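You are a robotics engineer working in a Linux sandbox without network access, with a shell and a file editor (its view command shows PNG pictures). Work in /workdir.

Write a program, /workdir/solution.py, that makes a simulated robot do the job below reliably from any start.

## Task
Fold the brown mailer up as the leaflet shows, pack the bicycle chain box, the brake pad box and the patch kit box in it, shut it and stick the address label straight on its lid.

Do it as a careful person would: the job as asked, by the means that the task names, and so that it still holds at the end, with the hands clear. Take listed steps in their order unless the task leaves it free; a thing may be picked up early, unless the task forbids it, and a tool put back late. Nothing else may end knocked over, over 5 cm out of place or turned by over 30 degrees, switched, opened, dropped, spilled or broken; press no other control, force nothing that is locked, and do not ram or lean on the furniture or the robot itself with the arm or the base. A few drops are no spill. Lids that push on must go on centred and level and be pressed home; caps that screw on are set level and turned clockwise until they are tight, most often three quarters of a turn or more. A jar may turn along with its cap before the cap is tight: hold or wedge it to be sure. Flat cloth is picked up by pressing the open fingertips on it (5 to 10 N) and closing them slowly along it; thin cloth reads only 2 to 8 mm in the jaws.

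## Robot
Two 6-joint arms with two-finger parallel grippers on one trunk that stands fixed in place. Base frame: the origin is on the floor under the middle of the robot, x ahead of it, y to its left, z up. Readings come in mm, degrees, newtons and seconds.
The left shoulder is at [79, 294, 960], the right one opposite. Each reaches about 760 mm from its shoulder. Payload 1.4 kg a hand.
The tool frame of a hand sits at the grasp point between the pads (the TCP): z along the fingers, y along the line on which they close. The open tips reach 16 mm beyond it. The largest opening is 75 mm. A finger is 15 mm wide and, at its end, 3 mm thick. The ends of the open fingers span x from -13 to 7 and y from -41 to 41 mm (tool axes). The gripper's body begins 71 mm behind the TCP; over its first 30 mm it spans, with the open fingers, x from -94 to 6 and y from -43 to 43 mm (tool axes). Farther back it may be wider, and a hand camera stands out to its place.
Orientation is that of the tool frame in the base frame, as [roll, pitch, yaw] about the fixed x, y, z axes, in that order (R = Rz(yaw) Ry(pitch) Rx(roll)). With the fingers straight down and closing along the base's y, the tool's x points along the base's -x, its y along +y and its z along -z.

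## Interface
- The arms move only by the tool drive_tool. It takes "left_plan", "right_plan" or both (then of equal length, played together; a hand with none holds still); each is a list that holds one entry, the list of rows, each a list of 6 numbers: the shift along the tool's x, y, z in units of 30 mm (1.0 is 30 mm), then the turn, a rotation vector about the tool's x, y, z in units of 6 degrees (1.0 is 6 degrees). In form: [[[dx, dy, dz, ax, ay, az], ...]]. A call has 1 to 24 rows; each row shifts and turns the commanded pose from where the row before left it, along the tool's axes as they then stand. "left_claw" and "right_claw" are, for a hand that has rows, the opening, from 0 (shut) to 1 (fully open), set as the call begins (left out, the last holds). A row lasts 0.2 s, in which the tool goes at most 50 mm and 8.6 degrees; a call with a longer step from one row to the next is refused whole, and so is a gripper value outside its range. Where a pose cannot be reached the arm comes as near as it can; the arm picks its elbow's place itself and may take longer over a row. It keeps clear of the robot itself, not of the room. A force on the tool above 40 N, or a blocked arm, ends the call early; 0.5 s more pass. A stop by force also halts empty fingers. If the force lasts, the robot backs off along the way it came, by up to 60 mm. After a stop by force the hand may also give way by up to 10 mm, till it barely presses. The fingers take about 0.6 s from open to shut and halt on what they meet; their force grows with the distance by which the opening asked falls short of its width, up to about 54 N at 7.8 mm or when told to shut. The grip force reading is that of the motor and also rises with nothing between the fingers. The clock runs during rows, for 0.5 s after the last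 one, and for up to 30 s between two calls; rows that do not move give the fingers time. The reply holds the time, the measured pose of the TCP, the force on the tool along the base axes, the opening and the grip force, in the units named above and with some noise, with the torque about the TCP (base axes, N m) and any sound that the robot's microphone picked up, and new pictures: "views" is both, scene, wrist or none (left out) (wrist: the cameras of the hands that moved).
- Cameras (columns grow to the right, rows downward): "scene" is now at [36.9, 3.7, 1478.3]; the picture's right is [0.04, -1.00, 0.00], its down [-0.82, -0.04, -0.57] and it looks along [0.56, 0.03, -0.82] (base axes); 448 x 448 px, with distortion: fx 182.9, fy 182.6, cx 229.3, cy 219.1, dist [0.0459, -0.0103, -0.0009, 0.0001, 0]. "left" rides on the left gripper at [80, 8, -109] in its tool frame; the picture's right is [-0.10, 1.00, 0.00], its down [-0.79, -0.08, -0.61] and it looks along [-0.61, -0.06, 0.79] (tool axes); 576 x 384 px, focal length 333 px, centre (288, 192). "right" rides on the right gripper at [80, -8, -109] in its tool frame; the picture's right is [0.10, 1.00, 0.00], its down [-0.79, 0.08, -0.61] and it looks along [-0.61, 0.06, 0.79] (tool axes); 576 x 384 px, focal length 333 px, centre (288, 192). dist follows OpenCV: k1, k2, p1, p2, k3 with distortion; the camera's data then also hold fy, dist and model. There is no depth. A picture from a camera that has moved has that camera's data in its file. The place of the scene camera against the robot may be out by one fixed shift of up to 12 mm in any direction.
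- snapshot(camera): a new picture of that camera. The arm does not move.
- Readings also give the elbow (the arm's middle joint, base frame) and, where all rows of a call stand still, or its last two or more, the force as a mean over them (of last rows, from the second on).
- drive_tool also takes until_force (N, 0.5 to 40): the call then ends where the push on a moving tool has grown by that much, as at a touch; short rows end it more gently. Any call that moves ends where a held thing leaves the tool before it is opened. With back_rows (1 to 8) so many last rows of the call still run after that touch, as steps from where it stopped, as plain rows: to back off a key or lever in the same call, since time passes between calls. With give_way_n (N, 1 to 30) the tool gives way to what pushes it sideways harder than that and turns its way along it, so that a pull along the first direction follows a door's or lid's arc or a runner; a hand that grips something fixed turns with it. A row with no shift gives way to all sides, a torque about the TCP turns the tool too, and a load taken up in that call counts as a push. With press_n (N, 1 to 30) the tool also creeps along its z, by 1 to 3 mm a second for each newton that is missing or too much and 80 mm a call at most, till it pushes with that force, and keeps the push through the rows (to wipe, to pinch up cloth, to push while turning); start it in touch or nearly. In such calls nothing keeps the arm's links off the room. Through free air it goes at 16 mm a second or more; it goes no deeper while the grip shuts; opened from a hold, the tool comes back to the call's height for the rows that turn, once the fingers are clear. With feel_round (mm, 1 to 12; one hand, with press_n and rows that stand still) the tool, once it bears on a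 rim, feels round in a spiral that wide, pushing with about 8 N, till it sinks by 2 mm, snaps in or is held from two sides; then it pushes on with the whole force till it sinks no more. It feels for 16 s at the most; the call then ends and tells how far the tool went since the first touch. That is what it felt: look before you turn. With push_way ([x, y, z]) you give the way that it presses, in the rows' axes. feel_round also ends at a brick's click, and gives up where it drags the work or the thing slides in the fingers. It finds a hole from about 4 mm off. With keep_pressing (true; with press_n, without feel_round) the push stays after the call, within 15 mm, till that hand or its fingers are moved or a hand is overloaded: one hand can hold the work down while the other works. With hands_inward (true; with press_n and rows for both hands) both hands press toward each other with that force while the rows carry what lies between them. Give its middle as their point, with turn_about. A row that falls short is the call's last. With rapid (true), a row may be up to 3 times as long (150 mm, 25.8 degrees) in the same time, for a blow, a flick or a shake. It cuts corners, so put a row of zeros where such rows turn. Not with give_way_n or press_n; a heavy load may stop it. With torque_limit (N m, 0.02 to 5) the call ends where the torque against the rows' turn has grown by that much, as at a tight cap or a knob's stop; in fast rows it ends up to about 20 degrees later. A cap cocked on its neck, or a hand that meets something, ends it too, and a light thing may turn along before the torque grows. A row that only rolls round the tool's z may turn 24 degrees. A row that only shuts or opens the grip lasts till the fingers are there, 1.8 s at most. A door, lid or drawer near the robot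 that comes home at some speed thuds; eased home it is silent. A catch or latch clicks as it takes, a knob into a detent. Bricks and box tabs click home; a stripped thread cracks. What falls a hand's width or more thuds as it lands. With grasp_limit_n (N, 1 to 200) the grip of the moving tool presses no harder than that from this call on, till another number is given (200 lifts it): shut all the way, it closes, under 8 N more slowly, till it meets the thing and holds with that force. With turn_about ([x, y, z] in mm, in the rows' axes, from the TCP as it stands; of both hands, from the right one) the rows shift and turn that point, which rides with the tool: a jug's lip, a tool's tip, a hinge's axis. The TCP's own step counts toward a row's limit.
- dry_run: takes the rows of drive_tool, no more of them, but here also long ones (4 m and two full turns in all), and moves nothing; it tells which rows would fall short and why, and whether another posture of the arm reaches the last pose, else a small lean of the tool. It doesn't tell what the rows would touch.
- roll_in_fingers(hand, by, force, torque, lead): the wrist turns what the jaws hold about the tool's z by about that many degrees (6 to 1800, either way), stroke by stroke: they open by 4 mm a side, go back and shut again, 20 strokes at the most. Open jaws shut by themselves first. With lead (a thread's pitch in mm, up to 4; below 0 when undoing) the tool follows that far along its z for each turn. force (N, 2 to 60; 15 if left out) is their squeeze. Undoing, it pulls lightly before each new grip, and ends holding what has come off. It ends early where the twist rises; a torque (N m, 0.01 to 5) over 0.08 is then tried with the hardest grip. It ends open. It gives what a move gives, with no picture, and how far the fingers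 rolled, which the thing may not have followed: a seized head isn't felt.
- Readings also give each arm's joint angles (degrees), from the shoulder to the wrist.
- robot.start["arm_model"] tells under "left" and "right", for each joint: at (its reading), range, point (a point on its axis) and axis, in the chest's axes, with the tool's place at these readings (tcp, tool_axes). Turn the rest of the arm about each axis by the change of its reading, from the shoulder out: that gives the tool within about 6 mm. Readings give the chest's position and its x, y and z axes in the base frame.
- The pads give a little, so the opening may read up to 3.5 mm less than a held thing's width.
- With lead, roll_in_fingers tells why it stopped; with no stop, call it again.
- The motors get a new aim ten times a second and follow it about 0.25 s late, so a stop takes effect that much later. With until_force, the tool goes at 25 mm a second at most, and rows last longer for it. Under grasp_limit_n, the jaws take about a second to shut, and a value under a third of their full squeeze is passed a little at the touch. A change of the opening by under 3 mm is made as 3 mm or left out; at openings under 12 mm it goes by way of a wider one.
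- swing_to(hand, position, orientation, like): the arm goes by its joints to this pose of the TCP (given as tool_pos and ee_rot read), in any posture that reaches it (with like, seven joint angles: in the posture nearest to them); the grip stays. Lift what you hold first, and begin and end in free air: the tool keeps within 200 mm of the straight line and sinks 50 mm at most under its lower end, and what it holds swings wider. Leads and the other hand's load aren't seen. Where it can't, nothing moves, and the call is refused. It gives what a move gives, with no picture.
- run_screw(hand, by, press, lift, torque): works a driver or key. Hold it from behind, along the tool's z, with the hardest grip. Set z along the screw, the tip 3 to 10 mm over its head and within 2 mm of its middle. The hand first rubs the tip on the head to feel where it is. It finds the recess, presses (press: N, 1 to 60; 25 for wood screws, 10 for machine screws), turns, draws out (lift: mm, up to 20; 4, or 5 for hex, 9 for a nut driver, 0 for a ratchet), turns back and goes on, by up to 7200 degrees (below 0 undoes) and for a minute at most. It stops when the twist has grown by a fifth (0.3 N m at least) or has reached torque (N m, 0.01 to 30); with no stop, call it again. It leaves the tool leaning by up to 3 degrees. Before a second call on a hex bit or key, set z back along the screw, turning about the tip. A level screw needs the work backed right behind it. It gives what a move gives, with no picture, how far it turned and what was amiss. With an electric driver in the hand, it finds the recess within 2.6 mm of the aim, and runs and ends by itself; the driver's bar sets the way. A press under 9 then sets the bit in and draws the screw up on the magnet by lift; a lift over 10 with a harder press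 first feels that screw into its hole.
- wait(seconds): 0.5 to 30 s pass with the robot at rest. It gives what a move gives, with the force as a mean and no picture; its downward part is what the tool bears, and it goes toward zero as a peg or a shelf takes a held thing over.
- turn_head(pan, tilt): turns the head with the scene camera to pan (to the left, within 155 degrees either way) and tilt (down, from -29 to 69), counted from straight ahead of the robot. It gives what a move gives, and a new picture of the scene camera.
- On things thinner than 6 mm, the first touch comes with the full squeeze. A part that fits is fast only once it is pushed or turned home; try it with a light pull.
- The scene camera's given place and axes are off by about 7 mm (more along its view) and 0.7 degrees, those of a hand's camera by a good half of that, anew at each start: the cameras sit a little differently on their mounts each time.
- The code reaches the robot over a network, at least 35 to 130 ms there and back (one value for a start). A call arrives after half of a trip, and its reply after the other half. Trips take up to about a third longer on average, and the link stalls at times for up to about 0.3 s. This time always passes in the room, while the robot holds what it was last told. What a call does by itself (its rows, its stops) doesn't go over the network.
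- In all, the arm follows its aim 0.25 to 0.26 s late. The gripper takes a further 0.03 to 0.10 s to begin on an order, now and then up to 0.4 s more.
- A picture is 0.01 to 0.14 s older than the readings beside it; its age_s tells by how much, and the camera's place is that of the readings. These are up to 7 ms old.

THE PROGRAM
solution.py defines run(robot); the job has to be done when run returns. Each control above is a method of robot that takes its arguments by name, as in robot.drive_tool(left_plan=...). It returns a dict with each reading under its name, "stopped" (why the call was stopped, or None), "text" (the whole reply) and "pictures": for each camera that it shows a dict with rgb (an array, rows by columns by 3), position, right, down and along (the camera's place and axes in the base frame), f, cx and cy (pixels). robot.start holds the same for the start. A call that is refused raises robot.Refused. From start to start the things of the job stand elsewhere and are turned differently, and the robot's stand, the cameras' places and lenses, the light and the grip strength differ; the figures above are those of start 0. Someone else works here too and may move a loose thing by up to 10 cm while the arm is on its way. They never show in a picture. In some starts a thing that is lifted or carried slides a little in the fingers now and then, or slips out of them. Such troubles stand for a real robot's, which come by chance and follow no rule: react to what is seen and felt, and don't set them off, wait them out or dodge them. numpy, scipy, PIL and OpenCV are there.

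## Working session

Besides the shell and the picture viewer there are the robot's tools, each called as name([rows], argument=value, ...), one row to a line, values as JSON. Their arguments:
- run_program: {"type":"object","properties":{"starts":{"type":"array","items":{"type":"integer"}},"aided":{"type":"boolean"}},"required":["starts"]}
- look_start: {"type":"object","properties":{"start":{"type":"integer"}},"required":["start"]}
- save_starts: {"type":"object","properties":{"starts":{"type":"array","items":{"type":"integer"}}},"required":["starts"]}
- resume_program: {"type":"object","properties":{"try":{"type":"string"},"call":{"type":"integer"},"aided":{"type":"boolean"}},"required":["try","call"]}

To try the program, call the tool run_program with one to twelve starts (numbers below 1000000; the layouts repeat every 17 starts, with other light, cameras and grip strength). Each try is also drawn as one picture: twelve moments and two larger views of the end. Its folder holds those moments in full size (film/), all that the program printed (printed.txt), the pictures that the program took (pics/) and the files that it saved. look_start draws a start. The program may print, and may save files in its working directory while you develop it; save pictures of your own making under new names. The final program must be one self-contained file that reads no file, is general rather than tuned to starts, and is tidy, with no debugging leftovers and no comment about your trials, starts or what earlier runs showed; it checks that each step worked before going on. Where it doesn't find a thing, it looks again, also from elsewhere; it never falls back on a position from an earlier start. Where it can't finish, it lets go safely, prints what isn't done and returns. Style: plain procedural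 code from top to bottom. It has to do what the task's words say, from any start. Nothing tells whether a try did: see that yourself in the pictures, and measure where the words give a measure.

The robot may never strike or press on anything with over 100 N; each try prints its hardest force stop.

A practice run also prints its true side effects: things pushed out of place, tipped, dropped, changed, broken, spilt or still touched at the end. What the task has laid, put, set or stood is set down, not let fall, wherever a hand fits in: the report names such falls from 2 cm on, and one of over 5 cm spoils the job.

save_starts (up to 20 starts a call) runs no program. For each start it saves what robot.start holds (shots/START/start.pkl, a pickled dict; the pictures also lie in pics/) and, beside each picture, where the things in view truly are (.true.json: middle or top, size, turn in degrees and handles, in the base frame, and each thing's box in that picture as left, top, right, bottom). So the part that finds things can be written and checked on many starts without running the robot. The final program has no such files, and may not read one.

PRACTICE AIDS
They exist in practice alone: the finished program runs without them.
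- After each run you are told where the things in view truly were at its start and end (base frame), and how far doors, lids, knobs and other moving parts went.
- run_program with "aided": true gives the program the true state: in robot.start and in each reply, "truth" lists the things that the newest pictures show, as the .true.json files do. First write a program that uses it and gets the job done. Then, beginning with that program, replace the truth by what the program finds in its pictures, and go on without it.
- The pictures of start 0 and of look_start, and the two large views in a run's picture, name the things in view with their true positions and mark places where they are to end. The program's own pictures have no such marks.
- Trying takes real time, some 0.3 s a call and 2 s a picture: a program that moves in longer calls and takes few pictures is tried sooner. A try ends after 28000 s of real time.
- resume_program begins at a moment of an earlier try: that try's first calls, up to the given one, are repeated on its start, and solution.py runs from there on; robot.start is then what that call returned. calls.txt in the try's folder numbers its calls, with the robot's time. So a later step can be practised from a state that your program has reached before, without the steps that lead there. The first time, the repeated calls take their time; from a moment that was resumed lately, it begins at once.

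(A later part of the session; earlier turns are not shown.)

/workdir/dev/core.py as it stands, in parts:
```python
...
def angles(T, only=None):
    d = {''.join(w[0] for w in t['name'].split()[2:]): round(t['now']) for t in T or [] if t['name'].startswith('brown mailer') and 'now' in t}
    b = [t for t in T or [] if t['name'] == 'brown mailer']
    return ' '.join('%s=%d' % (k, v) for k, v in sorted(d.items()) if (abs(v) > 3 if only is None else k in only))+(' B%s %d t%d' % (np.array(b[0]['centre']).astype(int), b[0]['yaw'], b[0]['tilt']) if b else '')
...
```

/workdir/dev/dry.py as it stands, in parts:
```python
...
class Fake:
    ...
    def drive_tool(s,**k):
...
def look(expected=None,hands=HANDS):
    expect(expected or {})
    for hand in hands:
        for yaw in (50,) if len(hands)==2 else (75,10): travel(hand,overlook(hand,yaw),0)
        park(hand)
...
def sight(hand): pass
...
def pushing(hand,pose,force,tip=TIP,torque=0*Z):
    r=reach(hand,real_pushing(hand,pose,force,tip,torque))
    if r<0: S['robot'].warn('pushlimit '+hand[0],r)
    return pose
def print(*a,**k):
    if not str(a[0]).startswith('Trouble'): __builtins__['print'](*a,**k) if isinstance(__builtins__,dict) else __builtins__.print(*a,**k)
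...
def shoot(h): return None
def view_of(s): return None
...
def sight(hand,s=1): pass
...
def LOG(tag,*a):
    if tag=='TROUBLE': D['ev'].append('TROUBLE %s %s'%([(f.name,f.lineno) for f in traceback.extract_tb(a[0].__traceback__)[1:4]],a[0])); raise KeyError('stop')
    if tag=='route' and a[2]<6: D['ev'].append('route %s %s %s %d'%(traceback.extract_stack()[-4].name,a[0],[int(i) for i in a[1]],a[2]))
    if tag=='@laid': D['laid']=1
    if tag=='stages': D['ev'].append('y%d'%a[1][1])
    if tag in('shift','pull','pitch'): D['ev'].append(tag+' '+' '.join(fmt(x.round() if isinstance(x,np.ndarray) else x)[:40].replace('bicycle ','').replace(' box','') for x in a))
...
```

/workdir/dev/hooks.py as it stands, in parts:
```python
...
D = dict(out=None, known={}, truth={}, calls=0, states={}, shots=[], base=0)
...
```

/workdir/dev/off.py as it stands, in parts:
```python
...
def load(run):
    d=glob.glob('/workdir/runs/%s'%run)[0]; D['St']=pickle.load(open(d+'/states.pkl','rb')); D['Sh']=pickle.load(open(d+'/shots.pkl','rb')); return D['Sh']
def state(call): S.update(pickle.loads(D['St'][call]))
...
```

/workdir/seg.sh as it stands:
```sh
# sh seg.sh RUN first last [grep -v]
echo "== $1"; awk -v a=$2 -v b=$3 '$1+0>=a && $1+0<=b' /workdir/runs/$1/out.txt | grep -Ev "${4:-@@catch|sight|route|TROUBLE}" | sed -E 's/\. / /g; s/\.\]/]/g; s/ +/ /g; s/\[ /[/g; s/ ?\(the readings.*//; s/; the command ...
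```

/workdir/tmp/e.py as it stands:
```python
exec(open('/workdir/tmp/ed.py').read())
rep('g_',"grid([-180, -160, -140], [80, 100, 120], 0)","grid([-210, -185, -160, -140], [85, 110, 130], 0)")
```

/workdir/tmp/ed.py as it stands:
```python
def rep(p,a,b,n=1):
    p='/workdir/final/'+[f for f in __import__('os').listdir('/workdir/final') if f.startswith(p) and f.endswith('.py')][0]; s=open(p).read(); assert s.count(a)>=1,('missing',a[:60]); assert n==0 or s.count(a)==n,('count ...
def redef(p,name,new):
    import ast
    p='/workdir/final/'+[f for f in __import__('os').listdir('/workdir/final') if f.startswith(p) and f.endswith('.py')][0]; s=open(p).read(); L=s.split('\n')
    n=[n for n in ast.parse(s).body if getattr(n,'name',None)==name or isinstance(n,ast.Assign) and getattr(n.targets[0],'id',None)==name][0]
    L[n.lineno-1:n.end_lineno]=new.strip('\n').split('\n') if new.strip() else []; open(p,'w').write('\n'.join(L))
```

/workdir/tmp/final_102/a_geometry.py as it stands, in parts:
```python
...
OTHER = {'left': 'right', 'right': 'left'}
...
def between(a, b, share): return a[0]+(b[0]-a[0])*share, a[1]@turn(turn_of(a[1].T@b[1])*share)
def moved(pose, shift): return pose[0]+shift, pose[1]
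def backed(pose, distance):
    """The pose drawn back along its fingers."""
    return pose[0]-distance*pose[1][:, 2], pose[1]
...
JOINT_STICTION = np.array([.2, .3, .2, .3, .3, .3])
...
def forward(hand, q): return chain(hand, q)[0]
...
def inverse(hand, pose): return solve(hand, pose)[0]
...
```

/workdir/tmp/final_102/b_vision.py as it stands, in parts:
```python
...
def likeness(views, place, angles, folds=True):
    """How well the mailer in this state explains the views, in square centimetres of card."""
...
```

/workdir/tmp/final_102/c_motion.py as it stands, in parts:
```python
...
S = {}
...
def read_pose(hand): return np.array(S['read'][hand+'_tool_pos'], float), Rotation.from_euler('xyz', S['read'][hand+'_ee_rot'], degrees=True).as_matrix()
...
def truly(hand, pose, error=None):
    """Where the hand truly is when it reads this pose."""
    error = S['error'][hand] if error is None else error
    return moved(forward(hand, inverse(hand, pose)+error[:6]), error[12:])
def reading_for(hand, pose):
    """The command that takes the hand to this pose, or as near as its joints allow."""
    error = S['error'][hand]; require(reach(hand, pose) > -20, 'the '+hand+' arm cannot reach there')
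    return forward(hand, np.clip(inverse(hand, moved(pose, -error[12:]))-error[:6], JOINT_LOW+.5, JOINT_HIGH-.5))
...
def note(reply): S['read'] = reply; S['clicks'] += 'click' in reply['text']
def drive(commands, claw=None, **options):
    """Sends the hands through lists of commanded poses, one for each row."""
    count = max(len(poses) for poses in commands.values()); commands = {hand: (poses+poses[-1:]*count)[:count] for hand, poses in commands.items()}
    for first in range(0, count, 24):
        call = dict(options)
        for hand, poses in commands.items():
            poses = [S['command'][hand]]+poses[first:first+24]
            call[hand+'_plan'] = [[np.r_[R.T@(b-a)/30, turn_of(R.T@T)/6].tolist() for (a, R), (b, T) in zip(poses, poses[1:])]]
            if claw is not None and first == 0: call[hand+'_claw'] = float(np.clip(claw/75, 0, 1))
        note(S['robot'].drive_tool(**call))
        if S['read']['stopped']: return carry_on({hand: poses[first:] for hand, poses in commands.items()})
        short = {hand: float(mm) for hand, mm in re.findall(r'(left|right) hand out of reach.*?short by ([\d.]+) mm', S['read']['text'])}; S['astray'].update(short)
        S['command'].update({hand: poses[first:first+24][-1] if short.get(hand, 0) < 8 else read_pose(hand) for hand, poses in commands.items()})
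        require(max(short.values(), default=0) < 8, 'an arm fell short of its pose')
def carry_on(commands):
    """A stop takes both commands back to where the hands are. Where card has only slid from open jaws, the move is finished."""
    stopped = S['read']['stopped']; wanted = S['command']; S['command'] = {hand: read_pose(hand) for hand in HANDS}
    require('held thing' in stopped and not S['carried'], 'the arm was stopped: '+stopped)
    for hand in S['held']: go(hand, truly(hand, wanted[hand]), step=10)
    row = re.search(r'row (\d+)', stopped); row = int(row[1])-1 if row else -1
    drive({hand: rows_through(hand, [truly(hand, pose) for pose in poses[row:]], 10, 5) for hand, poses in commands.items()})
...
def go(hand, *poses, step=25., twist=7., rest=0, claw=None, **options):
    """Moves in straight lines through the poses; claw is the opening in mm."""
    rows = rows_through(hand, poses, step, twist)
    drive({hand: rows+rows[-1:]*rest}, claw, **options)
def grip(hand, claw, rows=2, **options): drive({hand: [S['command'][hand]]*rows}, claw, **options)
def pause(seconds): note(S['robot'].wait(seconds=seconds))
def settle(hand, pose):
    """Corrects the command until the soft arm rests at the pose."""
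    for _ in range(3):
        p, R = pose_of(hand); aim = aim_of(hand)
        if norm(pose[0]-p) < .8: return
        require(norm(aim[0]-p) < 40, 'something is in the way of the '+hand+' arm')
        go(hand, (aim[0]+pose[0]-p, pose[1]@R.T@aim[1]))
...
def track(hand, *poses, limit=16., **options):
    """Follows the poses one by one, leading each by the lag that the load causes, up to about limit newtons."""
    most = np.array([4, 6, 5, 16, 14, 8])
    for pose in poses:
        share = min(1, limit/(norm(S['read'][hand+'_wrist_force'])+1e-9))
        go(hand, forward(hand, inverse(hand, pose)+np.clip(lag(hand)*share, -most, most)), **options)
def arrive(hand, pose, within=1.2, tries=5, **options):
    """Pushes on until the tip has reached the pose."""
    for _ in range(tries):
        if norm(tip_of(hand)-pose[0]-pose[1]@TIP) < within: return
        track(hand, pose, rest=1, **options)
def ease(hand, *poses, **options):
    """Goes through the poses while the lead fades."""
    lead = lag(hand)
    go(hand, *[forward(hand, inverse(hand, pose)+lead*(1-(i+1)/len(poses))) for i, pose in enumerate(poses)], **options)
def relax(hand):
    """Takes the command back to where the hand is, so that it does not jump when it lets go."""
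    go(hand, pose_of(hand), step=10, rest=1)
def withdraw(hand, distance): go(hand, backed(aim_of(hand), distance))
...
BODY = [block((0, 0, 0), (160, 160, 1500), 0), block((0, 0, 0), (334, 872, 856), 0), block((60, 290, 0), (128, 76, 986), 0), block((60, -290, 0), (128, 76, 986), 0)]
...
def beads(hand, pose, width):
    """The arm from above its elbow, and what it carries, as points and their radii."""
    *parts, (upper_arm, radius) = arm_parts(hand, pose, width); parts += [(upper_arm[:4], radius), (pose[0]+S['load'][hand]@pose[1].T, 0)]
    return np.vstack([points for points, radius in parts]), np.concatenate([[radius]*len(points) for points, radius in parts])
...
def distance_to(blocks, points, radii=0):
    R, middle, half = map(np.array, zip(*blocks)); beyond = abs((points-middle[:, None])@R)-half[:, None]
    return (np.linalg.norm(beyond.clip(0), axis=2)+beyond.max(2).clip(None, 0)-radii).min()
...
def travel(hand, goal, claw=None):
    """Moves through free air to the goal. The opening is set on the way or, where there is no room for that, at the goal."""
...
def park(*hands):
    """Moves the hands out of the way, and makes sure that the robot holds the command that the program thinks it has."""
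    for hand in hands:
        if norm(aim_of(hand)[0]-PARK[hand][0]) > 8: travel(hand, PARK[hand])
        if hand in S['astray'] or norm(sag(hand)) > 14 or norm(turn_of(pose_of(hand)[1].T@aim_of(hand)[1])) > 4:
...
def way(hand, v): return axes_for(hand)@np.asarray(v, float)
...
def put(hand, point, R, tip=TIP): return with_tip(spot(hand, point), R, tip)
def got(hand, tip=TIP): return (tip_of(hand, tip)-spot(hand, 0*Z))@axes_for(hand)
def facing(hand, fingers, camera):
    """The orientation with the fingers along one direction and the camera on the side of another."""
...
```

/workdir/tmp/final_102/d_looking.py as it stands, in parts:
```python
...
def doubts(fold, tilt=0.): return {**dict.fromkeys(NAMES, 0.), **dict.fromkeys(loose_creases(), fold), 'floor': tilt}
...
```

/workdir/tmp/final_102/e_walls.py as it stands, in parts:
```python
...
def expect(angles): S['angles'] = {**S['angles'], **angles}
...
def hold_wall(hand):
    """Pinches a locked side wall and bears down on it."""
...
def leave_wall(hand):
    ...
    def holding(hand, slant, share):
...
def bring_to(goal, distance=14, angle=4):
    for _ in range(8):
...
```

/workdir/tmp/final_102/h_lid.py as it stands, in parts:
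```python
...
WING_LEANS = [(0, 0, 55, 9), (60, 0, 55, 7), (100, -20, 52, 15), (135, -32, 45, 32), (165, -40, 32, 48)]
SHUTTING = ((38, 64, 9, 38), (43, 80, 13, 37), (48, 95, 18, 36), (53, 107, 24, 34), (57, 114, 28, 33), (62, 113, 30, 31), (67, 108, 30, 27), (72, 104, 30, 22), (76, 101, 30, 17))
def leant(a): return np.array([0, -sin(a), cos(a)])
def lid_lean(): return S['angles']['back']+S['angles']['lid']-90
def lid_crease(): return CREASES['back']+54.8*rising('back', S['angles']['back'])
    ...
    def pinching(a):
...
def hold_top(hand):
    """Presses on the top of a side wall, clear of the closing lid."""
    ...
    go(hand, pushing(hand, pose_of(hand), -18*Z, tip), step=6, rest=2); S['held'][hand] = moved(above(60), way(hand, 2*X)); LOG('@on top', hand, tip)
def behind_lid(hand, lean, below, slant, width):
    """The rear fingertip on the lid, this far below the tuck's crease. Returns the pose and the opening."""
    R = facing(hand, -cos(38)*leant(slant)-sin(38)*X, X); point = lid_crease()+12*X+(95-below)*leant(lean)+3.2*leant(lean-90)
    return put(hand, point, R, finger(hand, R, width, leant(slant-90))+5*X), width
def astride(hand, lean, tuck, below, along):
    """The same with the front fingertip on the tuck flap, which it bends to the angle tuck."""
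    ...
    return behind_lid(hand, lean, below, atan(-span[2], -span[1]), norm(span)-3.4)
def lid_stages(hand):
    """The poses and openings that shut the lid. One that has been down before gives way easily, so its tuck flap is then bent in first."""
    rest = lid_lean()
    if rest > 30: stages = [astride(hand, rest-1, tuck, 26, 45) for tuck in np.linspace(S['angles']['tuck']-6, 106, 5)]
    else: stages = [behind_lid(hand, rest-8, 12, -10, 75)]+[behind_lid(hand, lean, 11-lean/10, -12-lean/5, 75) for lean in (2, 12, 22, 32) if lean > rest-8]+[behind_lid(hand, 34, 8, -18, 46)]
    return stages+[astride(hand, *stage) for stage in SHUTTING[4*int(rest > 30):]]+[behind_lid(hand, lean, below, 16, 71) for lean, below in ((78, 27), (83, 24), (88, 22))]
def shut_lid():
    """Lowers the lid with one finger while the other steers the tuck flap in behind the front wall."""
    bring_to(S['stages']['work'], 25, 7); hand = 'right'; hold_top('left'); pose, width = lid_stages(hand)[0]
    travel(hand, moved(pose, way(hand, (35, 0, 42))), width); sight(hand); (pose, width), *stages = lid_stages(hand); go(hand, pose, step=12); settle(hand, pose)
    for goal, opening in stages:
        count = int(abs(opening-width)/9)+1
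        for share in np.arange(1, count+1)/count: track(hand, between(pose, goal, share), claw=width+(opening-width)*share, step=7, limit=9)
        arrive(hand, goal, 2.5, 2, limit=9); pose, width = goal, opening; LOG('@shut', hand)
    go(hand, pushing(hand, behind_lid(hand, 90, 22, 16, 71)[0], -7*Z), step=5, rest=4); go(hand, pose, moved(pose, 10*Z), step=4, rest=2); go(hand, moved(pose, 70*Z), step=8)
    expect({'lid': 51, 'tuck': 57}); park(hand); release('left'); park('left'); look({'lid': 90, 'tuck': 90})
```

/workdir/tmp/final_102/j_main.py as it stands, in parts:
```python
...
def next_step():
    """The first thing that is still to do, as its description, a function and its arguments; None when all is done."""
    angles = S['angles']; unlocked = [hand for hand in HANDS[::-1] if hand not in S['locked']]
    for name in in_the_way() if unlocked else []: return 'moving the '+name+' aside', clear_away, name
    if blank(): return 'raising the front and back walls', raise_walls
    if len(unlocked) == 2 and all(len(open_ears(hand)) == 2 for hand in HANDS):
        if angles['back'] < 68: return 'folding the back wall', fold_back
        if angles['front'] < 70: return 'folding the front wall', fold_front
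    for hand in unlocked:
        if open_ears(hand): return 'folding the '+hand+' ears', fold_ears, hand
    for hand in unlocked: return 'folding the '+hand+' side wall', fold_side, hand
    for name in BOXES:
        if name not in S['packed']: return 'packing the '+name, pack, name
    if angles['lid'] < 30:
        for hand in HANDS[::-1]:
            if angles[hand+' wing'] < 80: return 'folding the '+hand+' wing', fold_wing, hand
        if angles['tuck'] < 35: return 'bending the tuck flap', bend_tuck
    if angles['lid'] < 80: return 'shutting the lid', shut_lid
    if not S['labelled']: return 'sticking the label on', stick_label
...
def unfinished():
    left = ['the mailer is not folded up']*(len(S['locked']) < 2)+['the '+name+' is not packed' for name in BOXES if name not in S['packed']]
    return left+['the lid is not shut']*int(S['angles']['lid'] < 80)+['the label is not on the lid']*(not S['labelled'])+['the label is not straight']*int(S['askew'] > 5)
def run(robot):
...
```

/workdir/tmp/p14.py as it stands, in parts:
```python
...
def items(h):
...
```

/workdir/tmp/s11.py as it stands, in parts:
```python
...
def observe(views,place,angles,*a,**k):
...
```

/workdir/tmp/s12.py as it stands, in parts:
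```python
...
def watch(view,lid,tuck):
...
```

```bash
cd /workdir && cat final/a_geometry.py | sed -n 1,107p | cut -c1-260; cat dev/scan.py | cut -c1-250
```

```text
"""Folds the brown mailer, packs the three boxes in it, shuts it and sticks the address label on its lid.

Lengths are in mm, angles in degrees and forces in N. A pose is a pair (position, rotation matrix) in the base frame.
The mailer's frame has its origin on the table under the middle of its floor, x to the right, y to the lid and z up.
Points given for one hand use that frame mirrored, so that x always runs out toward that hand's side.
"""
import math
import re
import cv2
import numpy as np
from scipy.ndimage import map_coordinates
from scipy.optimize import least_squares
from scipy.sparse.csgraph import shortest_path
from scipy.spatial.distance import cdist
from scipy.spatial.transform import Rotation
#: Geometry
X, Y, Z = np.eye(3)
DOWN = np.diag([-1., 1, -1])
TABLE = 750.
CARD = 3.
HANDS = ('left', 'right')
SIDE = {'left': 1, 'right': -1}
OTHER = {'left': 'right', 'right': 'left'}
def cos(a): return math.cos(math.radians(a))
def sin(a): return math.sin(math.radians(a))
def atan(y, x): return math.degrees(math.atan2(y, x))
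def norm(v): return float(np.linalg.norm(v))
def unit(v): return np.asarray(v, float)/(norm(v)+1e-12)
def wrap(a, period=360): return (a+period/2) % period-period/2
def cross(a, b): return np.array([a[1]*b[2]-a[2]*b[1], a[2]*b[0]-a[0]*b[2], a[0]*b[1]-a[1]*b[0]])
def rot_x(a): return np.array([[1, 0, 0], [0, cos(a), -sin(a)], [0, sin(a), cos(a)]])
def rot_y(a): return np.array([[cos(a), 0, sin(a)], [0, 1, 0], [-sin(a), 0, cos(a)]])
def rot_z(a): return np.array([[cos(a), -sin(a), 0], [sin(a), cos(a), 0], [0, 0, 1]])
def turn(v):
    """The rotation matrix of a rotation vector in degrees."""
    return cv2.Rodrigues(np.radians(np.asarray(v, float)))[0]
def turn_of(R): return Rotation.from_matrix(R).as_rotvec(degrees=True)
def between(a, b, share): return a[0]+(b[0]-a[0])*share, a[1]@turn(turn_of(a[1].T@b[1])*share)
def moved(pose, shift): return pose[0]+shift, pose[1]
def backed(pose, distance):
    """The pose drawn back along its fingers."""
    return pose[0]-distance*pose[1][:, 2], pose[1]
#: The arms
JOINT_POINTS = np.array([[60, 300, 919], [80, 300, 960], [80, 300, 1224], [20, 300, 1469], [20, 300, 1543], [20, 300, 1543.]])
JOINT_LOW = np.array([-148, -88, 2, -88, 2, -118.])
JOINT_HIGH = np.array([173, 118, 175, 88, 178, 118.])
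JOINT_STIFFNESS = np.array([80, 80, 80, 10.5, 10.5, 10.5])
JOINT_STICTION = np.array([.2, .3, .2, .3, .3, .3])
TIP = np.array([0, 0, 16.])
def chain(hand, q):
    """The tool's pose, and a point on and the direction of each joint axis, for the joint angles q."""
    s = SIDE[hand]; R = np.eye(3); shift = np.zeros(3); points = []; axes = []
    for point, axis, angle in zip(JOINT_POINTS*[1, s, 1], (-s*Z, Y, Y, Y, -s*X, Y), q):
        points.append(R@point+shift); axes.append(R@axis); step = turn(axes[-1]*angle)
        R = step@R; shift = step@(shift-points[-1])+points[-1]
    return (R@[64, 133.7*s, 1543]+shift, R@rot_x(90*s)), np.array(points), np.array(axes)
def forward(hand, q): return chain(hand, q)[0]
def solve(hand, pose):
    """The joint angles that reach a pose with the elbow up, or come nearest to it, and how many mm the arm could still stretch."""
    p, R = pose; s = SIDE[hand]; wrist = p-166.3*R[:, 2]-44*R[:, 0]-[60, 300*s, 960]
    heading = atan(wrist[1], wrist[0]); fingers = rot_z(-heading)@R[:, 2]
    side = math.degrees(math.acos(np.clip(-s*fingers[1], -1, 1))); pitch = (atan(fingers[0], fingers[2])+72) % 360-72
    out = norm(wrist[:2])-20-74*sin(pitch); up = wrist[2]-74*cos(pitch); upper = 264; fore = math.hypot(60, 245)
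    bend = math.degrees(math.acos(np.clip((out**2+up**2-upper**2-fore**2)/(2*upper*fore), -1, cos(6))))
    shoulder = atan(out, up)-atan(fore*sin(bend), upper+fore*cos(bend)); elbow = bend+atan(60, 245)
    rest = (rot_z(heading)@rot_y(pitch)@rot_x(s*(90-side))).T@R
    return np.array([-s*heading, shoulder, elbow, pitch-shoulder-elbow, side, -s*atan(rest[1, 0], rest[0, 0])]), upper+fore-math.hypot(out, up)
def inverse(hand, pose): return solve(hand, pose)[0]
def finger_points():
    points = []
    for z in (16, 8, 0, -10, -20, -31, -42, -62):
        heel = np.interp(-z, [-16, 0, 20, 33, 42], [-6, -19, -47, -70, -95]); thick = np.interp(-z, [-16, 42, 62], [3, 22, 25])
        points += [(x, y, z) for x in np.linspace(heel, 7, max(2, int((7-heel)/14))) for y in (0, thick)]
    return np.array(points)
FINGER = finger_points()
PALM = np.array([(x, y, z) for x in np.linspace(-95, 8, 6) for y in np.linspace(-43, 43, 5) for z in (-62, -90)])
def arm_parts(hand, pose, width):
    """The arm as a list of convex parts from the fingers to the upper arm, each as points and a radius round them."""
    p, R = pose; along = np.linspace(0, 1, 8)[:, None]
    parts = [(FINGER*[1, s, 1]+[0, s*width/2, 0], 0) for s in (-1, 1)]
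    parts += [(PALM, 0), ([-44, 0, -100]-90*along*Z, 29), (np.array([[20, 0, -112], [53, 0, -112], [86, 8*SIDE[hand], -118]]), 17)]
    parts = [(p+points@R.T, radius) for points, radius in parts]
    _, joints, axes = chain(hand, inverse(hand, pose)); motor = axes[4]*np.sign(axes[4]@cross(joints[4]-joints[3], axes[3]))
    parts.append((joints[4]+motor*(45+33*along[::7]), 36))
    return parts+[(joints[i]+(joints[j]-joints[i])*along*share, radius) for i, j, share, radius in ((3, 4, 1, 38), (2, 3, 1, 38), (2, 1, .55, 45))]
#: The mailer's panels: parent, a point on the crease, the crease's axis and the outline on the flat blank
def mirrored(outline): return [(-x, y) for x, y in outline[::-1]]
def symmetric(half): return half+mirrored(half)
def panel_table():
    panels = {'floor': (None, None, None, symmetric([(88.4, -49.2), (88.4, 49.2)])), 'front': ('floor', (0, -49.2), -X, symmetric([(0.1, -93.8), (5, -95.2), (8.7, -99), (10, -104), (85, -104), (85, -49.2)])), 'back': ('floor', (0, 49.2), X, symmetric([(85, 49.
    for hand in HANDS:
        for name, parent, outline in (('front ear', 'front', [(85, -102), (104.4, -101.2), (130, -86), (130, -56.2), (127.5, -52.7), (85, -52.7)]), ('back ear', 'back', [(85, 52.7), (127.5, 52.7), (130, 56.2), (130, 86), (104.4, 101.2), (85, 102)]), ('wing', '
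            panels[hand+' '+name] = (parent, (-SIDE[hand]*outline[0][0], 0), SIDE[hand]*Y, mirrored(outline) if hand == 'left' else outline)
    return panels
PANELS = panel_table()
NAMES = list(PANELS)
OUTLINES = [np.array([(x, y, 0.) for x, y in panel[3]]) for panel in PANELS.values()]
def panel_poses(place, angles):
    """Rotations and shifts that take each panel from the flat blank to the room.

    place is (x, y, yaw). angles holds each panel's fold; that of the floor is its tilt about the back crease."""
    level = rot_z(place[2]); tilted = level@rot_x(-angles['floor'])
    poses = {'floor': (tilted, np.array([place[0], place[1], TABLE+CARD/2])+(level-tilted)@(49.2*Y))}
    for name in NAMES[1:]:
        parent, point, axis, _ = PANELS[name]; R, t = poses[parent]; fold = turn(axis*(angles[name]+angles['floor']*(name == 'back'))); crease = np.array([*point, 0.])
        poses[name] = (R@fold, R@(crease-fold@crease)+t)
    return np.array([R for R, t in poses.values()]), np.array([t for R, t in poses.values()])
"""margins of one step as a function of the mailer's place (travel is teleport)"""
src=open('/workdir/dev/dry.py').read().replace("__name__=='__main__'","False"); exec(src)
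M={}; D['ev']=[]
class Quick(Fake):
    def check(s,h):
        q=inverse(h,s.p[h]); m=np.minimum(q-JOINT_LOW,JOINT_HIGH-q); low('reach',min(m.min(),(q[2]-14)/2),h[0]+('j%d'%(m.argmin()+1) if m.min()<(q[2]-14)/2 else 'far'))
        B={k:beads(k,s.p[k],s.w[k]) for k in HANDS}; low('gap',gap_between(B['left'],B['right']),''); pts,rad=B[h]; nf=2*len(FINGER); n=len(pts)-len(S['load'][h])
        low('table',(pts[nf:n,2]-rad[nf:n]).min()-TABLE,h[0]); low('trunk',distance_to(BODY,pts,rad),h[0]); k=pts[:,2]-rad<TABLE+100; M['pts'].append(np.c_[pts,rad,np.full(len(rad),SIDE[h])][k])
        if S['place'] is not None and h==s.last: 
            key=(tuple(S['place']),tuple(S['angles'].values()))
            if key!=M.get('key'): M['key']=key; c=carried(panel_poses(S['place'],S['angles']),EDGE_PANEL,EDGE_POINT)[::2]; M['card'].append(c)
def low(k,v,t):
    if v<M.get(k,(1e9,))[0]: M[k]=(v,t,[f.name for f in traceback.extract_stack() if f.name in STEPS][-1:])
STEPS='press tip_up bend_pinched raise_walls fold_back fold_front fold_ear catch_side crease_side raise_side roll_side draw_walls lock_side seat_side stow hold_wall fold_wing bend_tuck hold_top shut_lid stick_label take_label slide release'.split()
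def travel(hand,goal,claw=None):
    F=S['robot']; S['command'][hand]=goal; F.p[hand]=goal; F.last=hand
    if claw is not None: F.w[hand]=claw
    S['read']=F.reply()
    if norm(goal[0]-PARK[hand][0])>1: F.check(hand)
def look(expected=None,hands=HANDS): expect(expected or {}); park(*hands)
def bring_to(*a): pass
def pushing(hand,pose,force,tip=TIP,torque=0*Z):
    c=real_pushing(hand,pose,force,tip,torque); low('push',reach(hand,c),hand[0]); return pose
ST=pickle.load(open('/workdir/shots/12/start.pkl','rb'))
def trial(fn,place,angles={},stages={}):
    M.clear(); M.update(pts=[],card=[]); F=Quick(ST); begin(F); S['place']=np.array(place,float); expect(angles); S['table']=np.array([250.,-450,500]); keep_thing('label',(600,-300,-90)); choose_stages(); S['stages'].update({k:np.array(v,float) for k
    try: fn()
    except RuntimeError as e: M['reach']=(-99,'',[f.name for f in traceback.extract_tb(e.__traceback__) if f.name in STEPS][-1:])
    return dict(M)
def brief(m): return ' '.join('%s %d%s'%(k,m[k][0],'(%s %s)'%(m[k][1],''.join(m[k][2])) if m[k][0]<lim else '') for k,lim in (('reach',4),('push',2),('gap',8),('table',4),('trunk',10)) if k in m and m[k][0]<lim+20)
def cell(m):
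    bad=[('%s%d'%(m[k][1] if k=='reach' else k[0].upper(),m[k][0]) if m[k][0]>-99 else 'X'+''.join(m[k][2])[:6]) for k,lim in (('reach',2),('push',0),('gap',8),('table',3),('trunk',5)) if k in m and m[k][0]<lim]
    return bad[0] if bad else 'ok%d'%m['reach'][0]
def table(fn,xs,ys,yaws,angles={},stages=lambda p:{}):
    for yaw in yaws:
        for y in ys: print('yaw %d y %4d '%(yaw,y),' '.join('%-9s'%cell(trial(fn,(x,y,yaw),angles,stages((x,y,yaw)))) for x in xs),flush=True)
def poly_dist(P,poly):
    a=poly[:,:2]; b=np.roll(a,-1,0); e=b-a; d=P[:,None,:2]-a
    t=np.clip((d*e).sum(2)/((e*e).sum(1)+1e-9),0,1); dist=np.linalg.norm(d-t[...,None]*e,axis=2).min(1)
    ins=((((a[:,1]>P[:,None,1])!=(b[:,1]>P[:,None,1]))&(P[:,None,0]<a[:,0]+e[:,0]*d[...,1]/(e[:,1]+1e-12))).sum(1)%2)==1
    return np.hypot(np.where(ins,0,dist),P[:,2])
def _fine():
    out=[]
    for z in np.r_[np.arange(16,-42,-4.),-42,-52,-62]:
        x0=np.interp(-z,[-16,0,20,33,42],[-6,-19,-47,-70,-95]); t=np.interp(-z,[-16,42,62],[3,22,25])
        for x in np.linspace(x0,7,max(3,int((7-x0)/7))): out+=[(x,0,z),(x,t,z)]
        for y in np.linspace(0,t,4)[1:-1]: out+=[(x0,y,z),(7,y,z)]
    return np.array(out)
FINE=_fine(); CASE=np.array([(x,y,z) for x in np.linspace(-95,8,11) for y in np.linspace(-43,43,9) for z in (-62,-76,-90) if z==-62 or abs(y)==43 or x in(-95,8)])
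def clear(hand,pose,w,angles=None,trim=12,skip=()):
    parts=arm_parts(hand,pose,w); F=FINE[FINE[:,2]<=16-trim]; loc=np.vstack([F*[1,s,1]+[0,s*w/2,0] for s in(-1,1)]+[CASE])
    pts=np.vstack([pose[0]+loc@pose[1].T]+[p for p,r in parts[3:]]); rad=np.r_[np.zeros(len(loc)),np.concatenate([[r]*len(p) for p,r in parts[3:]])]
    out=[((pts[:,2]-rad).min()-TABLE,'table')]
    for n,R,t,o in zip(NAMES,*panel_poses(S['place'],{**S['angles'],**(angles or {})}),OUTLINES):
        if n not in skip: out.append(((poly_dist((pts-t)@R,o)-1.5-rad).min(),n))
    return sorted(out)
FEED={s:truths(s)['address label'] for s in range(17)}
FB=[b for s in FEED for b in (block(FEED[s],(124,122,77),offset=53),block(FEED[s],(85,60,4),LABEL_HEIGHT-2))]
def feeders(hand,pose,w): return distance_to(FB,*beads(hand,pose,w))
```

```bash
cd /workdir && cat > tmp/e1.py <<'EOF'
exec(open('/workdir/tmp/ed.py').read())
redef('h_','SHUTTING','''STEERING = ((38, 64, 9, 38), (43, 80, 13, 37), (48, 95, 18, 36), (53, 107, 24, 34), (57, 114, 28, 33), (62, 113, 30, 31), (67, 108, 30, 27))
LOWERING = ((68, 28, 18, 41), (75, 24, 10, 46), (82, 22, 10, 50), (88, 22, 10, 50))''')
redef('h_','bend_tuck','''def pinching(hand, lean, tuck):
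    """The pose that pinches the tuck flap near its crease. The fingers point no higher than level."""
    return put(hand, lid_crease()+28*X+95*leant(lean)+9*leant(lean+tuck), facing(hand, -leant(min(lean+tuck, 86))-X, X))
def pinch_tuck(hand, width):
    def taking(): return pinching(hand, lid_lean(), S['angles']['tuck'])
    travel(hand, backed(taking(), 70), width); sight(hand); settle(hand, backed(taking(), 70)); go(hand, taking(), step=12); settle(hand, taking()); grip(hand, 0, 6, grasp_limit_n=25)
def bend_tuck():
    """Pinches the tuck flap and bends it forward."""
    hand = 'right'; most = 86; bring_to(S['stages']['work'], 14, 5); hold_wall('left'); pinch_tuck(hand, 50); lean = lid_lean()
    track(hand, *[pinching(hand, lean, a) for a in np.linspace(S['angles']['tuck'], most, 8)[1:]], twist=6, limit=6); arrive(hand, pinching(hand, lean, most), 2, 2, limit=6); LOG('@tuck', hand); pause(2)
    ease(hand, pinching(hand, lean, most-15), pinching(hand, lean, .56*most), twist=6, rest=1); relax(hand); grip(hand, 30, 3); withdraw(hand, 65)
    expect({'tuck': 48}); park(hand); leave_wall('left'); look()
def open_lid():
    """Takes a lid that has sprung back by its tuck flap and bends it wide open, so that it can be shut anew."""
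    hand = 'right'; hold_top('left'); pinch_tuck(hand, 62); LOG('@pinched', hand)
    track(hand, *[pinching(hand, lean, 86-lean) for lean in np.linspace(lid_lean(), -30, 8)[1:]], step=8, limit=6); arrive(hand, pinching(hand, -30, 116), 2, 2, limit=6); LOG('@opened', hand); pause(2)
    ease(hand, pinching(hand, -22, 95), pinching(hand, -12, 70), twist=6, rest=1); relax(hand); grip(hand, 30, 3); withdraw(hand, 65)
    expect({'lid': -10, 'tuck': 68}); park(hand); leave_top('left'); park('left'); look()''')
rep('h_','''def behind_lid(''','''def leave_top(hand):
    pose = S['held'].pop(hand); go(hand, pose, backed(pose, 60), step=12)
def behind_lid(''')
redef('h_','lid_stages','''def watch(hand, lean, tuck):
    """Measures with the working hand's camera where the mailer has slid to, with the lid and the tuck flap near these angles."""
    view = view_of(shoot(hand)); angles = S['angles']; trials = [{**angles, 'lid': lean+90-angles['back']+a, 'tuck': tuck+b} for a in (-8, -4, 0, 4) for b in (-8, 0, 8, 16)]
    best = max(trials, key=lambda trial: likeness([view], S['place'], trial)); old = got(hand)
    share = observe([view], S['place'], best, (3, 3, 2), {**doubts(1.), 'lid': 5, 'tuck': 8, hand+' wing': 3}, (16, 12, 9, 6, 4, 3))[0]; LOG('watch', share, got(hand)-old, lid_lean(), S['angles']['tuck'])
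def push_lid(hand, last, stage):
    """Moves on from one pose and opening to the next, and returns that."""
    (pose, width), (goal, opening) = last, stage; count = int(abs(opening-width)/9)+1
    for share in np.arange(1, count+1)/count: track(hand, between(pose, goal, share), claw=width+(opening-width)*share, step=7, limit=9)
    arrive(hand, goal, 2.5, 2, limit=9); LOG('@shut', hand)
    return stage
def approach_lid(hand, lean, below, slant, width):
    travel(hand, moved(behind_lid(hand, lean, below, slant, width)[0], way(hand, (35, 0, 42))), width); sight(hand)
    stage = behind_lid(hand, lean, below, slant, width); go(hand, stage[0], step=12); settle(hand, stage[0])
    return stage
def tuck_in(hand):
    """Lowers the lid with one finger while the other steers the tuck flap in behind the front wall. Returns the last pose and opening."""
    rest = lid_lean(); tuck = S['angles']['tuck']; hold_top(OTHER[hand]); stage = approach_lid(hand, rest-8, 12, -10, 75)
    for lean in range(-18, 33, 10):
        if lean > rest-4: stage = push_lid(hand, stage, behind_lid(hand, lean, 11-lean/10, -12-lean/5, 75))
    stage = push_lid(hand, stage, behind_lid(hand, 34, 8, -18, 46)); watch(hand, 31, tuck)
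    for lean, bend, below, along in STEERING:
        stage = push_lid(hand, stage, astride(hand, lean, bend, below, along))
        if lean < 55: watch(hand, lean, max(bend, tuck))
    leave_top(OTHER[hand])
    return stage''')
redef('h_','shut_lid','''def shut_lid():
    """Puts the tuck flap in, unless it is in already, and presses the lid home."""
    hand = 'right'; rest = lid_lean()
    if rest < 60: bring_to(S['stages']['work'], 25, 7); stage = tuck_in(hand)
    else: stage = approach_lid(hand, rest-8, *LOWERING[-1][1:])
    for lowered in LOWERING:
        if lowered[0] > rest: stage = push_lid(hand, stage, behind_lid(hand, *lowered))
    pose = behind_lid(hand, 90, *LOWERING[-1][1:])[0]; go(hand, pushing(hand, pose, -7*Z), step=5, rest=4); LOG('@home', hand); go(hand, pose, moved(pose, 12*Z), step=4, rest=2); go(hand, moved(pose, 70*Z), step=8)
    expect({'lid': 51, 'tuck': 57}); park(hand, OTHER[hand]); look({'lid': 90, 'tuck': 90})''')
rep('j_','''    if angles['lid'] < 30:
''','''    if 25 < lid_lean() < 60: return 'opening the lid again', open_lid
    if lid_lean() < 60:
''')
rep('j_',"if angles['lid'] < 80: return 'shutting the lid'","if lid_lean() < 82: return 'shutting the lid'")
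rep('j_',"int(S['angles']['lid'] < 80)","int(lid_lean() < 82)")
# holders after a stop
rep('c_',"""        note(S['robot'].drive_tool(**call))
        if S['read']['stopped']: return carry_on({hand: poses[first:] for hand, poses in commands.items()})""","""        holding = {hand: read_pose(hand) for hand in S['held']}; note(S['robot'].drive_tool(**call))
        if S['read']['stopped']: return carry_on({hand: poses[first:] for hand, poses in commands.items()}, holding)""")
rep('c_',"def carry_on(commands):","def carry_on(commands, holding):")
rep('c_',"""Where card has only slid from open jaws, the move is finished.""","""Where card has only slid from open jaws, the holder presses again and the move is finished.""")
rep('c_',"""    for hand in S['held']: go(hand, truly(hand, wanted[hand]), step=10)
""","""    for hand, pose in holding.items():
        q = inverse(hand, pose); bend = inverse(hand, wanted[hand])-q
        go(hand, *[truly(hand, forward(hand, q+share*bend+(1-share)*JOINT_STICTION*np.tanh(bend/.2))) for share in (0, .15, .5, 1)], step=8)
""")
EOF
python3 tmp/e1.py && cat dev/dry.py | cut -c1-260; cat dry_all.sh; W=200 sh seg.sh 102_start325 640 760 "sight|route" | head -40
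```

```text
"""kinematic dry run over the layouts: python3 dev/dry.py 0,1,2 [first step] [last step]"""
exec(open('/workdir/dev/off.py').read()); import json
class Refused(Exception): pass
FOOT=[]
class Fake:
    Refused=Refused
    def __init__(s,st): s.start=st; s.seen={}; s.p={h:(np.array(st[h+'_tool_pos']),Rotation.from_euler('xyz',st[h+'_ee_rot'],degrees=True).as_matrix()) for h in HANDS}; s.w={h:75 for h in HANDS}; s.t=0; s.n=0
    def warn(s,kind,v,txt=''):
        names=[f.name for f in traceback.extract_stack()[3:] if f.name not in('go','drive','drive_tool','warn','check','<listcomp>','<lambda>','track','work','arrive','ease','settle','grip','relax')]
        k=(kind,'>'.join(names[-2:]))
        if k not in s.seen or v<s.seen[k][0]: s.seen[k]=(v,txt)
    def check(s,h):
        q=inverse(h,s.p[h]); m=np.minimum(q-JOINT_LOW,JOINT_HIGH-q)
        if m.min()<2: s.warn('limit '+h[0],m.min(),'j%d'%(m.argmin()+1))
        if q[2]<19: s.warn('straight '+h[0],q[2]-14)
        B={k:beads(k,s.p[k],s.w[k]) for k in HANDS}; g=gap_between(B['left'],B['right'])
        if g<3: s.warn('gap',g)
        pts,rad=B[h]; fb=fixed_blocks(); nf=2*len(FINGER); fn=[f.name for f in traceback.extract_stack()]
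        for nm,bl,i0,lim in (('table',fb[:1],nf,3),('room',fb[1:8],0,5),('feeder',fb[8:],nf if 'take_label' in fn else 0,12),('box',box_blocks(),nf if 'shift_box' in fn or 'pick' in fn else 0,3)):
            i1=len(pts)-len(S['load'][h]) if nm=='table' else len(pts)
            if bl and (d:=distance_to(bl,pts[i0:i1],rad[i0:i1]))<lim: s.warn(nm+' '+h[0],d)
        if 'travel' in fn and S['place'] is not None and (d:=distance_to(mailer_blocks(),pts,rad))<4: s.warn('mailer '+h[0],d)
        if 'label' in S['things'] and S['place'] is not None and not {'slide','shift_box','clear_away'}&set(fn) and (d:=distance_to(fb[8:],carried(panel_poses(S['place'],S['angles']),EDGE_PANEL,EDGE_POINT)))<8: s.warn('card-feeder',d)
        if not {'shift_box','pack','take_label'}&set(fn): FOOT.append((pts-rad[:,None]*Z)[pts[:,2]-rad<TABLE+28])
    def reply(s):
        r=dict(time=s.t,stopped=None,text='click' if 'lock_side' in [f.name for f in traceback.extract_stack()] else '')
        for h in HANDS:
            w=s.w[h]; fn=[f.name for f in traceback.extract_stack()]
            if w==0 and 'hold_wall' in fn: w=8
            if w==0 and ('pick' in fn and h==s.last or h in S['carried']): w=BOXES[S['carried'].get(h,D.get('name'))][1][1]-1
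            r.update({h+'_gripper_force':0,h+'_tool_pos':s.p[h][0].tolist(),h+'_ee_rot':Rotation.from_matrix(s.p[h][1]).as_euler('xyz',degrees=True).tolist(),h+'_width':w,h+'_wrist_force':[0,0,0],h+'_joint angles':np.insert(inverse(h,s.p[h]),2,0).tolist()})
        s.n+=1; return r
    def drive_tool(s,**k):
        n=max(len(k[h+'_plan'][0]) for h in HANDS if h+'_plan' in k); s.t+=.2*n+.6
        for i in range(n):
            for h in HANDS:
                if h+'_plan' in k:
                    if h+'_claw' in k: s.w[h]=k[h+'_claw']*75
                    r=np.array(k[h+'_plan'][0][i]); p,R=s.p[h]; s.last=h
                    if norm(r[:3])*30>50 or norm(r[3:])*6>8.6: s.warn('row',0,str(r))
                    s.p[h]=(p+R@r[:3]*30,R@turn(r[3:]*6))
                    if (i%2==0 or i==n-1) and norm(r)>1e-6: s.check(h)
        return s.reply()
    def wait(s,seconds): s.t+=seconds; return s.reply()
def truths(s):
    T={}
    for f in glob.glob(f'/workdir/shots/{s}/pics/*.true.json'):
        J=json.load(open(f)); J=J if isinstance(J,list) else J.get('things',J); T.update({t['name']:np.array([*t['centre'][:2],t['yaw']]) for t in J if 'centre' in t and 'yaw' in t})
    if s==2: T['brake pad box']=np.array([560,260,30.])
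    return T
EDGES=[350,250,350,350,300,300,350,250,300,300,300,300,300,300,250,300,300]; RIGHTS=[-445,-515,-488,-350,-462,-395,-425,-510,-404,-366,-480,-405,-402,-364,-484,-548,-412]
def look(expected=None,hands=HANDS):
    expect(expected or {})
    for hand in hands:
        for yaw in (50,) if len(hands)==2 else (75,10): travel(hand,overlook(hand,yaw),0)
        park(hand)
def look_pose(hand,a): return viewpoint(hand, spot(hand, (0, 15, 40)), 50, 12, 0, 340)
def sight(hand): pass
real_pushing=pushing
def pushing(hand,pose,force,tip=TIP,torque=0*Z):
    r=reach(hand,real_pushing(hand,pose,force,tip,torque))
    if r<0: S['robot'].warn('pushlimit '+hand[0],r)
    return pose
def print(*a,**k):
    if not str(a[0]).startswith('Trouble'): __builtins__['print'](*a,**k) if isinstance(__builtins__,dict) else __builtins__.print(*a,**k)
def look_at(hand,name): D['name']=name; return S['things'][name]
def shoot(h): return None
def view_of(s): return None
def spot_thing(n,v,p=None): return p,1
def see_label(pivot,hangs): return (1 if len(hangs)>1 or D.get('laid') else 0),label_goal(),10
def overhang(hand,name): travel(hand, viewpoint(hand, spot('right', STOWAGE[name][0]), 10, 0, 0, 300), 0); return 0*X
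def fit_block(v,g,*a): return g,1
def box_contrast(*a): pass
def sight(hand,s=1): pass
def sighted(hand,s=1): return True
real_rock=rock_loose
def rock_loose(hand): real_rock(hand); return True
def LOG(tag,*a):
    if tag=='TROUBLE': D['ev'].append('TROUBLE %s %s'%([(f.name,f.lineno) for f in traceback.extract_tb(a[0].__traceback__)[1:4]],a[0])); raise KeyError('stop')
    if tag=='route' and a[2]<6: D['ev'].append('route %s %s %s %d'%(traceback.extract_stack()[-4].name,a[0],[int(i) for i in a[1]],a[2]))
    if tag=='@laid': D['laid']=1
    if tag=='stages': D['ev'].append('y%d'%a[1][1])
    if tag in('shift','pull','pitch'): D['ev'].append(tag+' '+' '.join(fmt(x.round() if isinstance(x,np.ndarray) else x)[:40].replace('bicycle ','').replace(' box','') for x in a))
def dry(s,first=None,last=None,stages=None):
    st=pickle.load(open(f'/workdir/shots/{s}/start.pkl','rb')); F=Fake(st); begin(F); T=truths(s); S['place']=T['brown mailer']; S['place'][2]=wrap(S['place'][2]+90)-90; D['ev']=[]; D['laid']=0; D['tries']=4
    S['table']=np.array([EDGES[s],RIGHTS[s],RIGHTS[s]+950.])
    for n in BOXES: keep_thing(n,T[n])
    keep_thing('label',T['address label']); choose_stages(); S['stages'].update(stages or {})
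    try:
        park(*HANDS)
        if first: first(); F.seen={}
        work(last)
    except KeyError as e: pass
    except Exception as e: D['ev'].append('CRASH %s %r'%([(f.name,f.lineno) for f in traceback.extract_tb(sys.exc_info()[2])[-4:]],e))
    return F
def report(s,F):
    print('==',s,'calls',F.n,'t',round(F.t),{k:v.round().astype(int).tolist() for k,v in S['stages'].items()} if D.get('showstages') else '',' | '.join(D['ev'])); print('   ','; '.join('%s %s %d%s'%(*k,v[0],' '+v[1] if v[1] else '') for k,v in F.seen.items()),
if __name__=='__main__' and len(sys.argv)>1:
    for s in map(int,sys.argv[1].split(',')): report(s,dry(s,last=sys.argv[2] if len(sys.argv)>2 else None))
cd /workdir; (python3 dev/dry.py 0,1,2,3,4,5,6,7,8 $1 > tmp/d1.txt &  python3 dev/dry.py 9,10,11,12,13,14,15,16 $1 > tmp/d2.txt; wait) ; cat tmp/d1.txt tmp/d2.txt | sed -E 's/\. / /g; s/\.\]/]/g; s/ +/ /g; s/ pad| kit//g; s/\[ /[/g' | grep -v '^ *$' | cut -c1-450
== 102_start325
643 @seated l [82 -9 56] [1 -0 -19] w0 liw=93 lwt=87 B[2 1 0] t0
646 STEP packing the bicycle chain box 
648 look at bicycle chain box [536.3 340.5 0.8] 0.70 err [-7.7 4.5 -0.2]
650 look at bicycle chain box [537 340 -179.2] 0.76 err [-7 4 -0.2]
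656 picked bicycle chain box 44.4 [-0.2 -0.3 2.6] 
662 @@gain l [0 3 82] [-0 1 3] w44 0.00 0.00 
664 @down l [-3 13 23] [-1 1 -4] w44 B[2 2 0] t0
669 extent bicycle chain box 426 [-42 -8] [52 18] 
676 look 0.96 at [392 59 -94] err [-5.2 -0.6 -0.2] | fw=89 bw=89 lfe=89 lbe=89 low=90 lwt=87 liw=93 rfe=89 rbe=89 row=90 rwt=86 riw=93
676 STEP packing the brake pad box 
678 look at brake pad box [591.1 282.9 171.3] 0.88 err [-4.9 3.9 -0.7]
680 look at brake pad box [588.8 283.1 -8 ] 0.84 err [-7.2 4.1 0 ]
686 picked brake pad box 40.6 [2.7 0.1 7.7] 
695 @down l [22 7 40] [-1 1 -4] w41 B[0 0 0] t0
700 extent brake pad box 154 [-24 -32] [0 22.9] 
707 look 0.96 at [392 60 -94] err [-5.5 -0.2 -0.2] | fw=89 bw=89 lfe=89 lbe=89 low=90 lwt=87 liw=93 rfe=89 rbe=89 row=90 rwt=86 riw=93
707 STEP packing the patch kit box 
709 look at patch kit box [443.6 -445 -0.2] 0.83 err [-9.4 -8 -0.2]
711 look at patch kit box [439.3 -444.8 0.1] 0.62 err [-13.7 -7.8 0.1]
716 picked patch kit box 37.1 [-1.1 -0.9 -0.6] 
725 @down r [29 2 35] [-0 2 -5] w37 B[-1 1 0] t0
730 extent patch kit box 91 [15.8 -30 ] [36 26.2] 
737 look 0.95 at [392 60 -94] err [-5.5 -0.3 -0.1] | fw=89 bw=89 lfe=89 lbe=89 low=90 lwt=87 liw=93 rfe=89 rbe=89 row=90 rwt=86 riw=93
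737 STEP folding the right wing 
746 !! can: row 11 (row 11: the arm would meet the robot's body; short by 9.0 mm and 2.0 degrees)
746 TROUBLE an arm fell short of its pose 
749 !! can: row 1 (row 1: the arm would meet the robot's body; short by 10.0 mm and 0.0 degrees)
749 TROUBLE recovering an arm fell short of its pose 
752 !! can: row 1 (row 1: the arm would meet the robot's body; short by 10.0 mm and 0.0 degrees)
752 TROUBLE recovering an arm fell short of its pose 
755 !! m can: row 1 (row 1: the arm would meet the robot's body; short by 9.0 mm and 0.0 degrees)
755 TROUBLE recovering an arm fell short of its pose 
755 GAVE UP an arm fell short of its pose 
758 !! can: row 1 (row 1: the arm would meet the robot's body; short by 10.0 mm and 0.0 degrees)
```

```bash
cd /workdir && cat > tmp/s14.py <<'EOF'
exec(open('/workdir/dev/off.py').read())
import os
for run in sorted(glob.glob('/workdir/runs/10[12]_start*')):
    run=os.path.basename(run); D['St']=pickle.load(open('/workdir/runs/%s/states.pkl'%run,'rb')); L=open('/workdir/runs/%s/out.txt'%run).read().split('\n'); out=''
    for l in L:
        if '@wall' in l or "robot's body" in l and 'row 1 ' not in l:
            c=int(l.split()[0]); state(c-1 if '!!' in l or True else c)
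            h='left' if 'left' in S['held'] else 'right' if 'right' in S['held'] else None
            if h is None: out+=' |%d none'%c; continue
            aim=reading_for(h,pushing(h,S['held'][h],-14*Z)); p,r=beads(h,aim,8); d=[distance_to([b],p,r) for b in BODY]
            out+=' |%s%s x%d %d(b%d)'%('!!' if '!!' in l else '',h[0],S['place'][0],min(d),np.argmin(d))
    print(run[:3],run[-3:],out)
EOF
python3 tmp/s14.py; grep -h "would meet" runs/10[12]_start*/out.txt | sed -E 's/.*would meet ([a-z ]*(.s body)?).*short by ([0-9.]+).*/\1 \3/' | sort | uniq -c | sort -rn | head -20; grep -l "would meet" runs/10[12]_start*/out.txt
```

```text
101 300 
101 301  |l x408 5(b1) |l x398 1(b1) |!!r x398 -5(b1) |r x398 -5(b1) |l x399 1(b1)
101 302  |l x411 4(b1) |r x408 18(b1) |!!l x398 -2(b1) |l x398 -2(b1)
101 303  |l x412 6(b1) |r x410 12(b1) |l x411 5(b1)
101 304  |l x407 7(b1) |r x407 12(b1) |l x405 5(b1)
101 305  |l x405 1(b1) |l x396 -2(b1) |!!r x395 -9(b1) |r x395 -9(b1) |l x408 2(b1)
101 306  |l x403 3(b1) |r x402 0(b1) |l x404 0(b1)
101 307 
101 308  |l x411 11(b1) |l x399 6(b1) |!!r x399 -1(b1) |r x399 -1(b1) |l x409 9(b1)
101 311  |l x401 0(b1) |!!l x392 -5(b1) |l x392 -5(b1) |r x389 -3(b1) |l x411 7(b1)
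101 313  |l x405 5(b1) |l x396 0(b1) |r x396 0(b1) |l x410 8(b1)
101 315  |l x403 1(b1) |r x402 0(b1) |l x407 0(b1)
102 300  |l x403 4(b1) |r x402 10(b1) |l x402 3(b1)
102 301  |l x403 4(b1) |r x400 0(b1) |l x401 3(b1)
102 302  |!!l x395 -5(b1) |l x395 -5(b1) |r x394 4(b1) |l x408 3(b1)
102 305  |!!l x392 -7(b1) |l x420 23(b1) |l x409 3(b1) |r x408 10(b1) |l x407 1(b1)
102 307  |l x401 8(b1) |l x407 8(b1) |r x407 11(b1) |l x405 7(b1)
102 309  |l x408 6(b1) |r x406 13(b1) |l x407 5(b1)
102 310  |!!l x399 -3(b1) |l x399 -3(b1) |!!l x389 -5(b1) |l x389 -5(b1) |!!l x387 -6(b1) |l x387 -6(b1) |!!r x388 -9(b1) |r x388 -9(b1) |l x412 11(b1)
102 312 
102 314  |l x400 0(b1) |r x398 0(b1) |l x399 0(b1)
102 315  |l x405 1(b1) |r x404 5(b1) |l x404 1(b1)
102 316  |l x401 7(b1) |r x398 4(b1) |l x398 5(b1)
102 325  |!!l x391 -4(b1)
      4 the robot's body 5.0
      3 the robot's body 7.0
      3 the robot's body 10.0
      3 the other arm 11.0
      2 the robot's body 9.0
      2 the robot's body 4.0
      2 the other arm 6.0
      1 the robot's body 8.0
      1 the robot's body 6.0
      1 the other arm 8.0
      1 the other arm 7.0
      1 the other arm 30.0
      1 the other arm 25.0
runs/101_start301/out.txt
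runs/101_start302/out.txt
runs/101_start305/out.txt
runs/101_start308/out.txt
runs/101_start311/out.txt
runs/102_start302/out.txt
runs/102_start305/out.txt
runs/102_start307/out.txt
runs/102_start310/out.txt
runs/102_start325/out.txt
```

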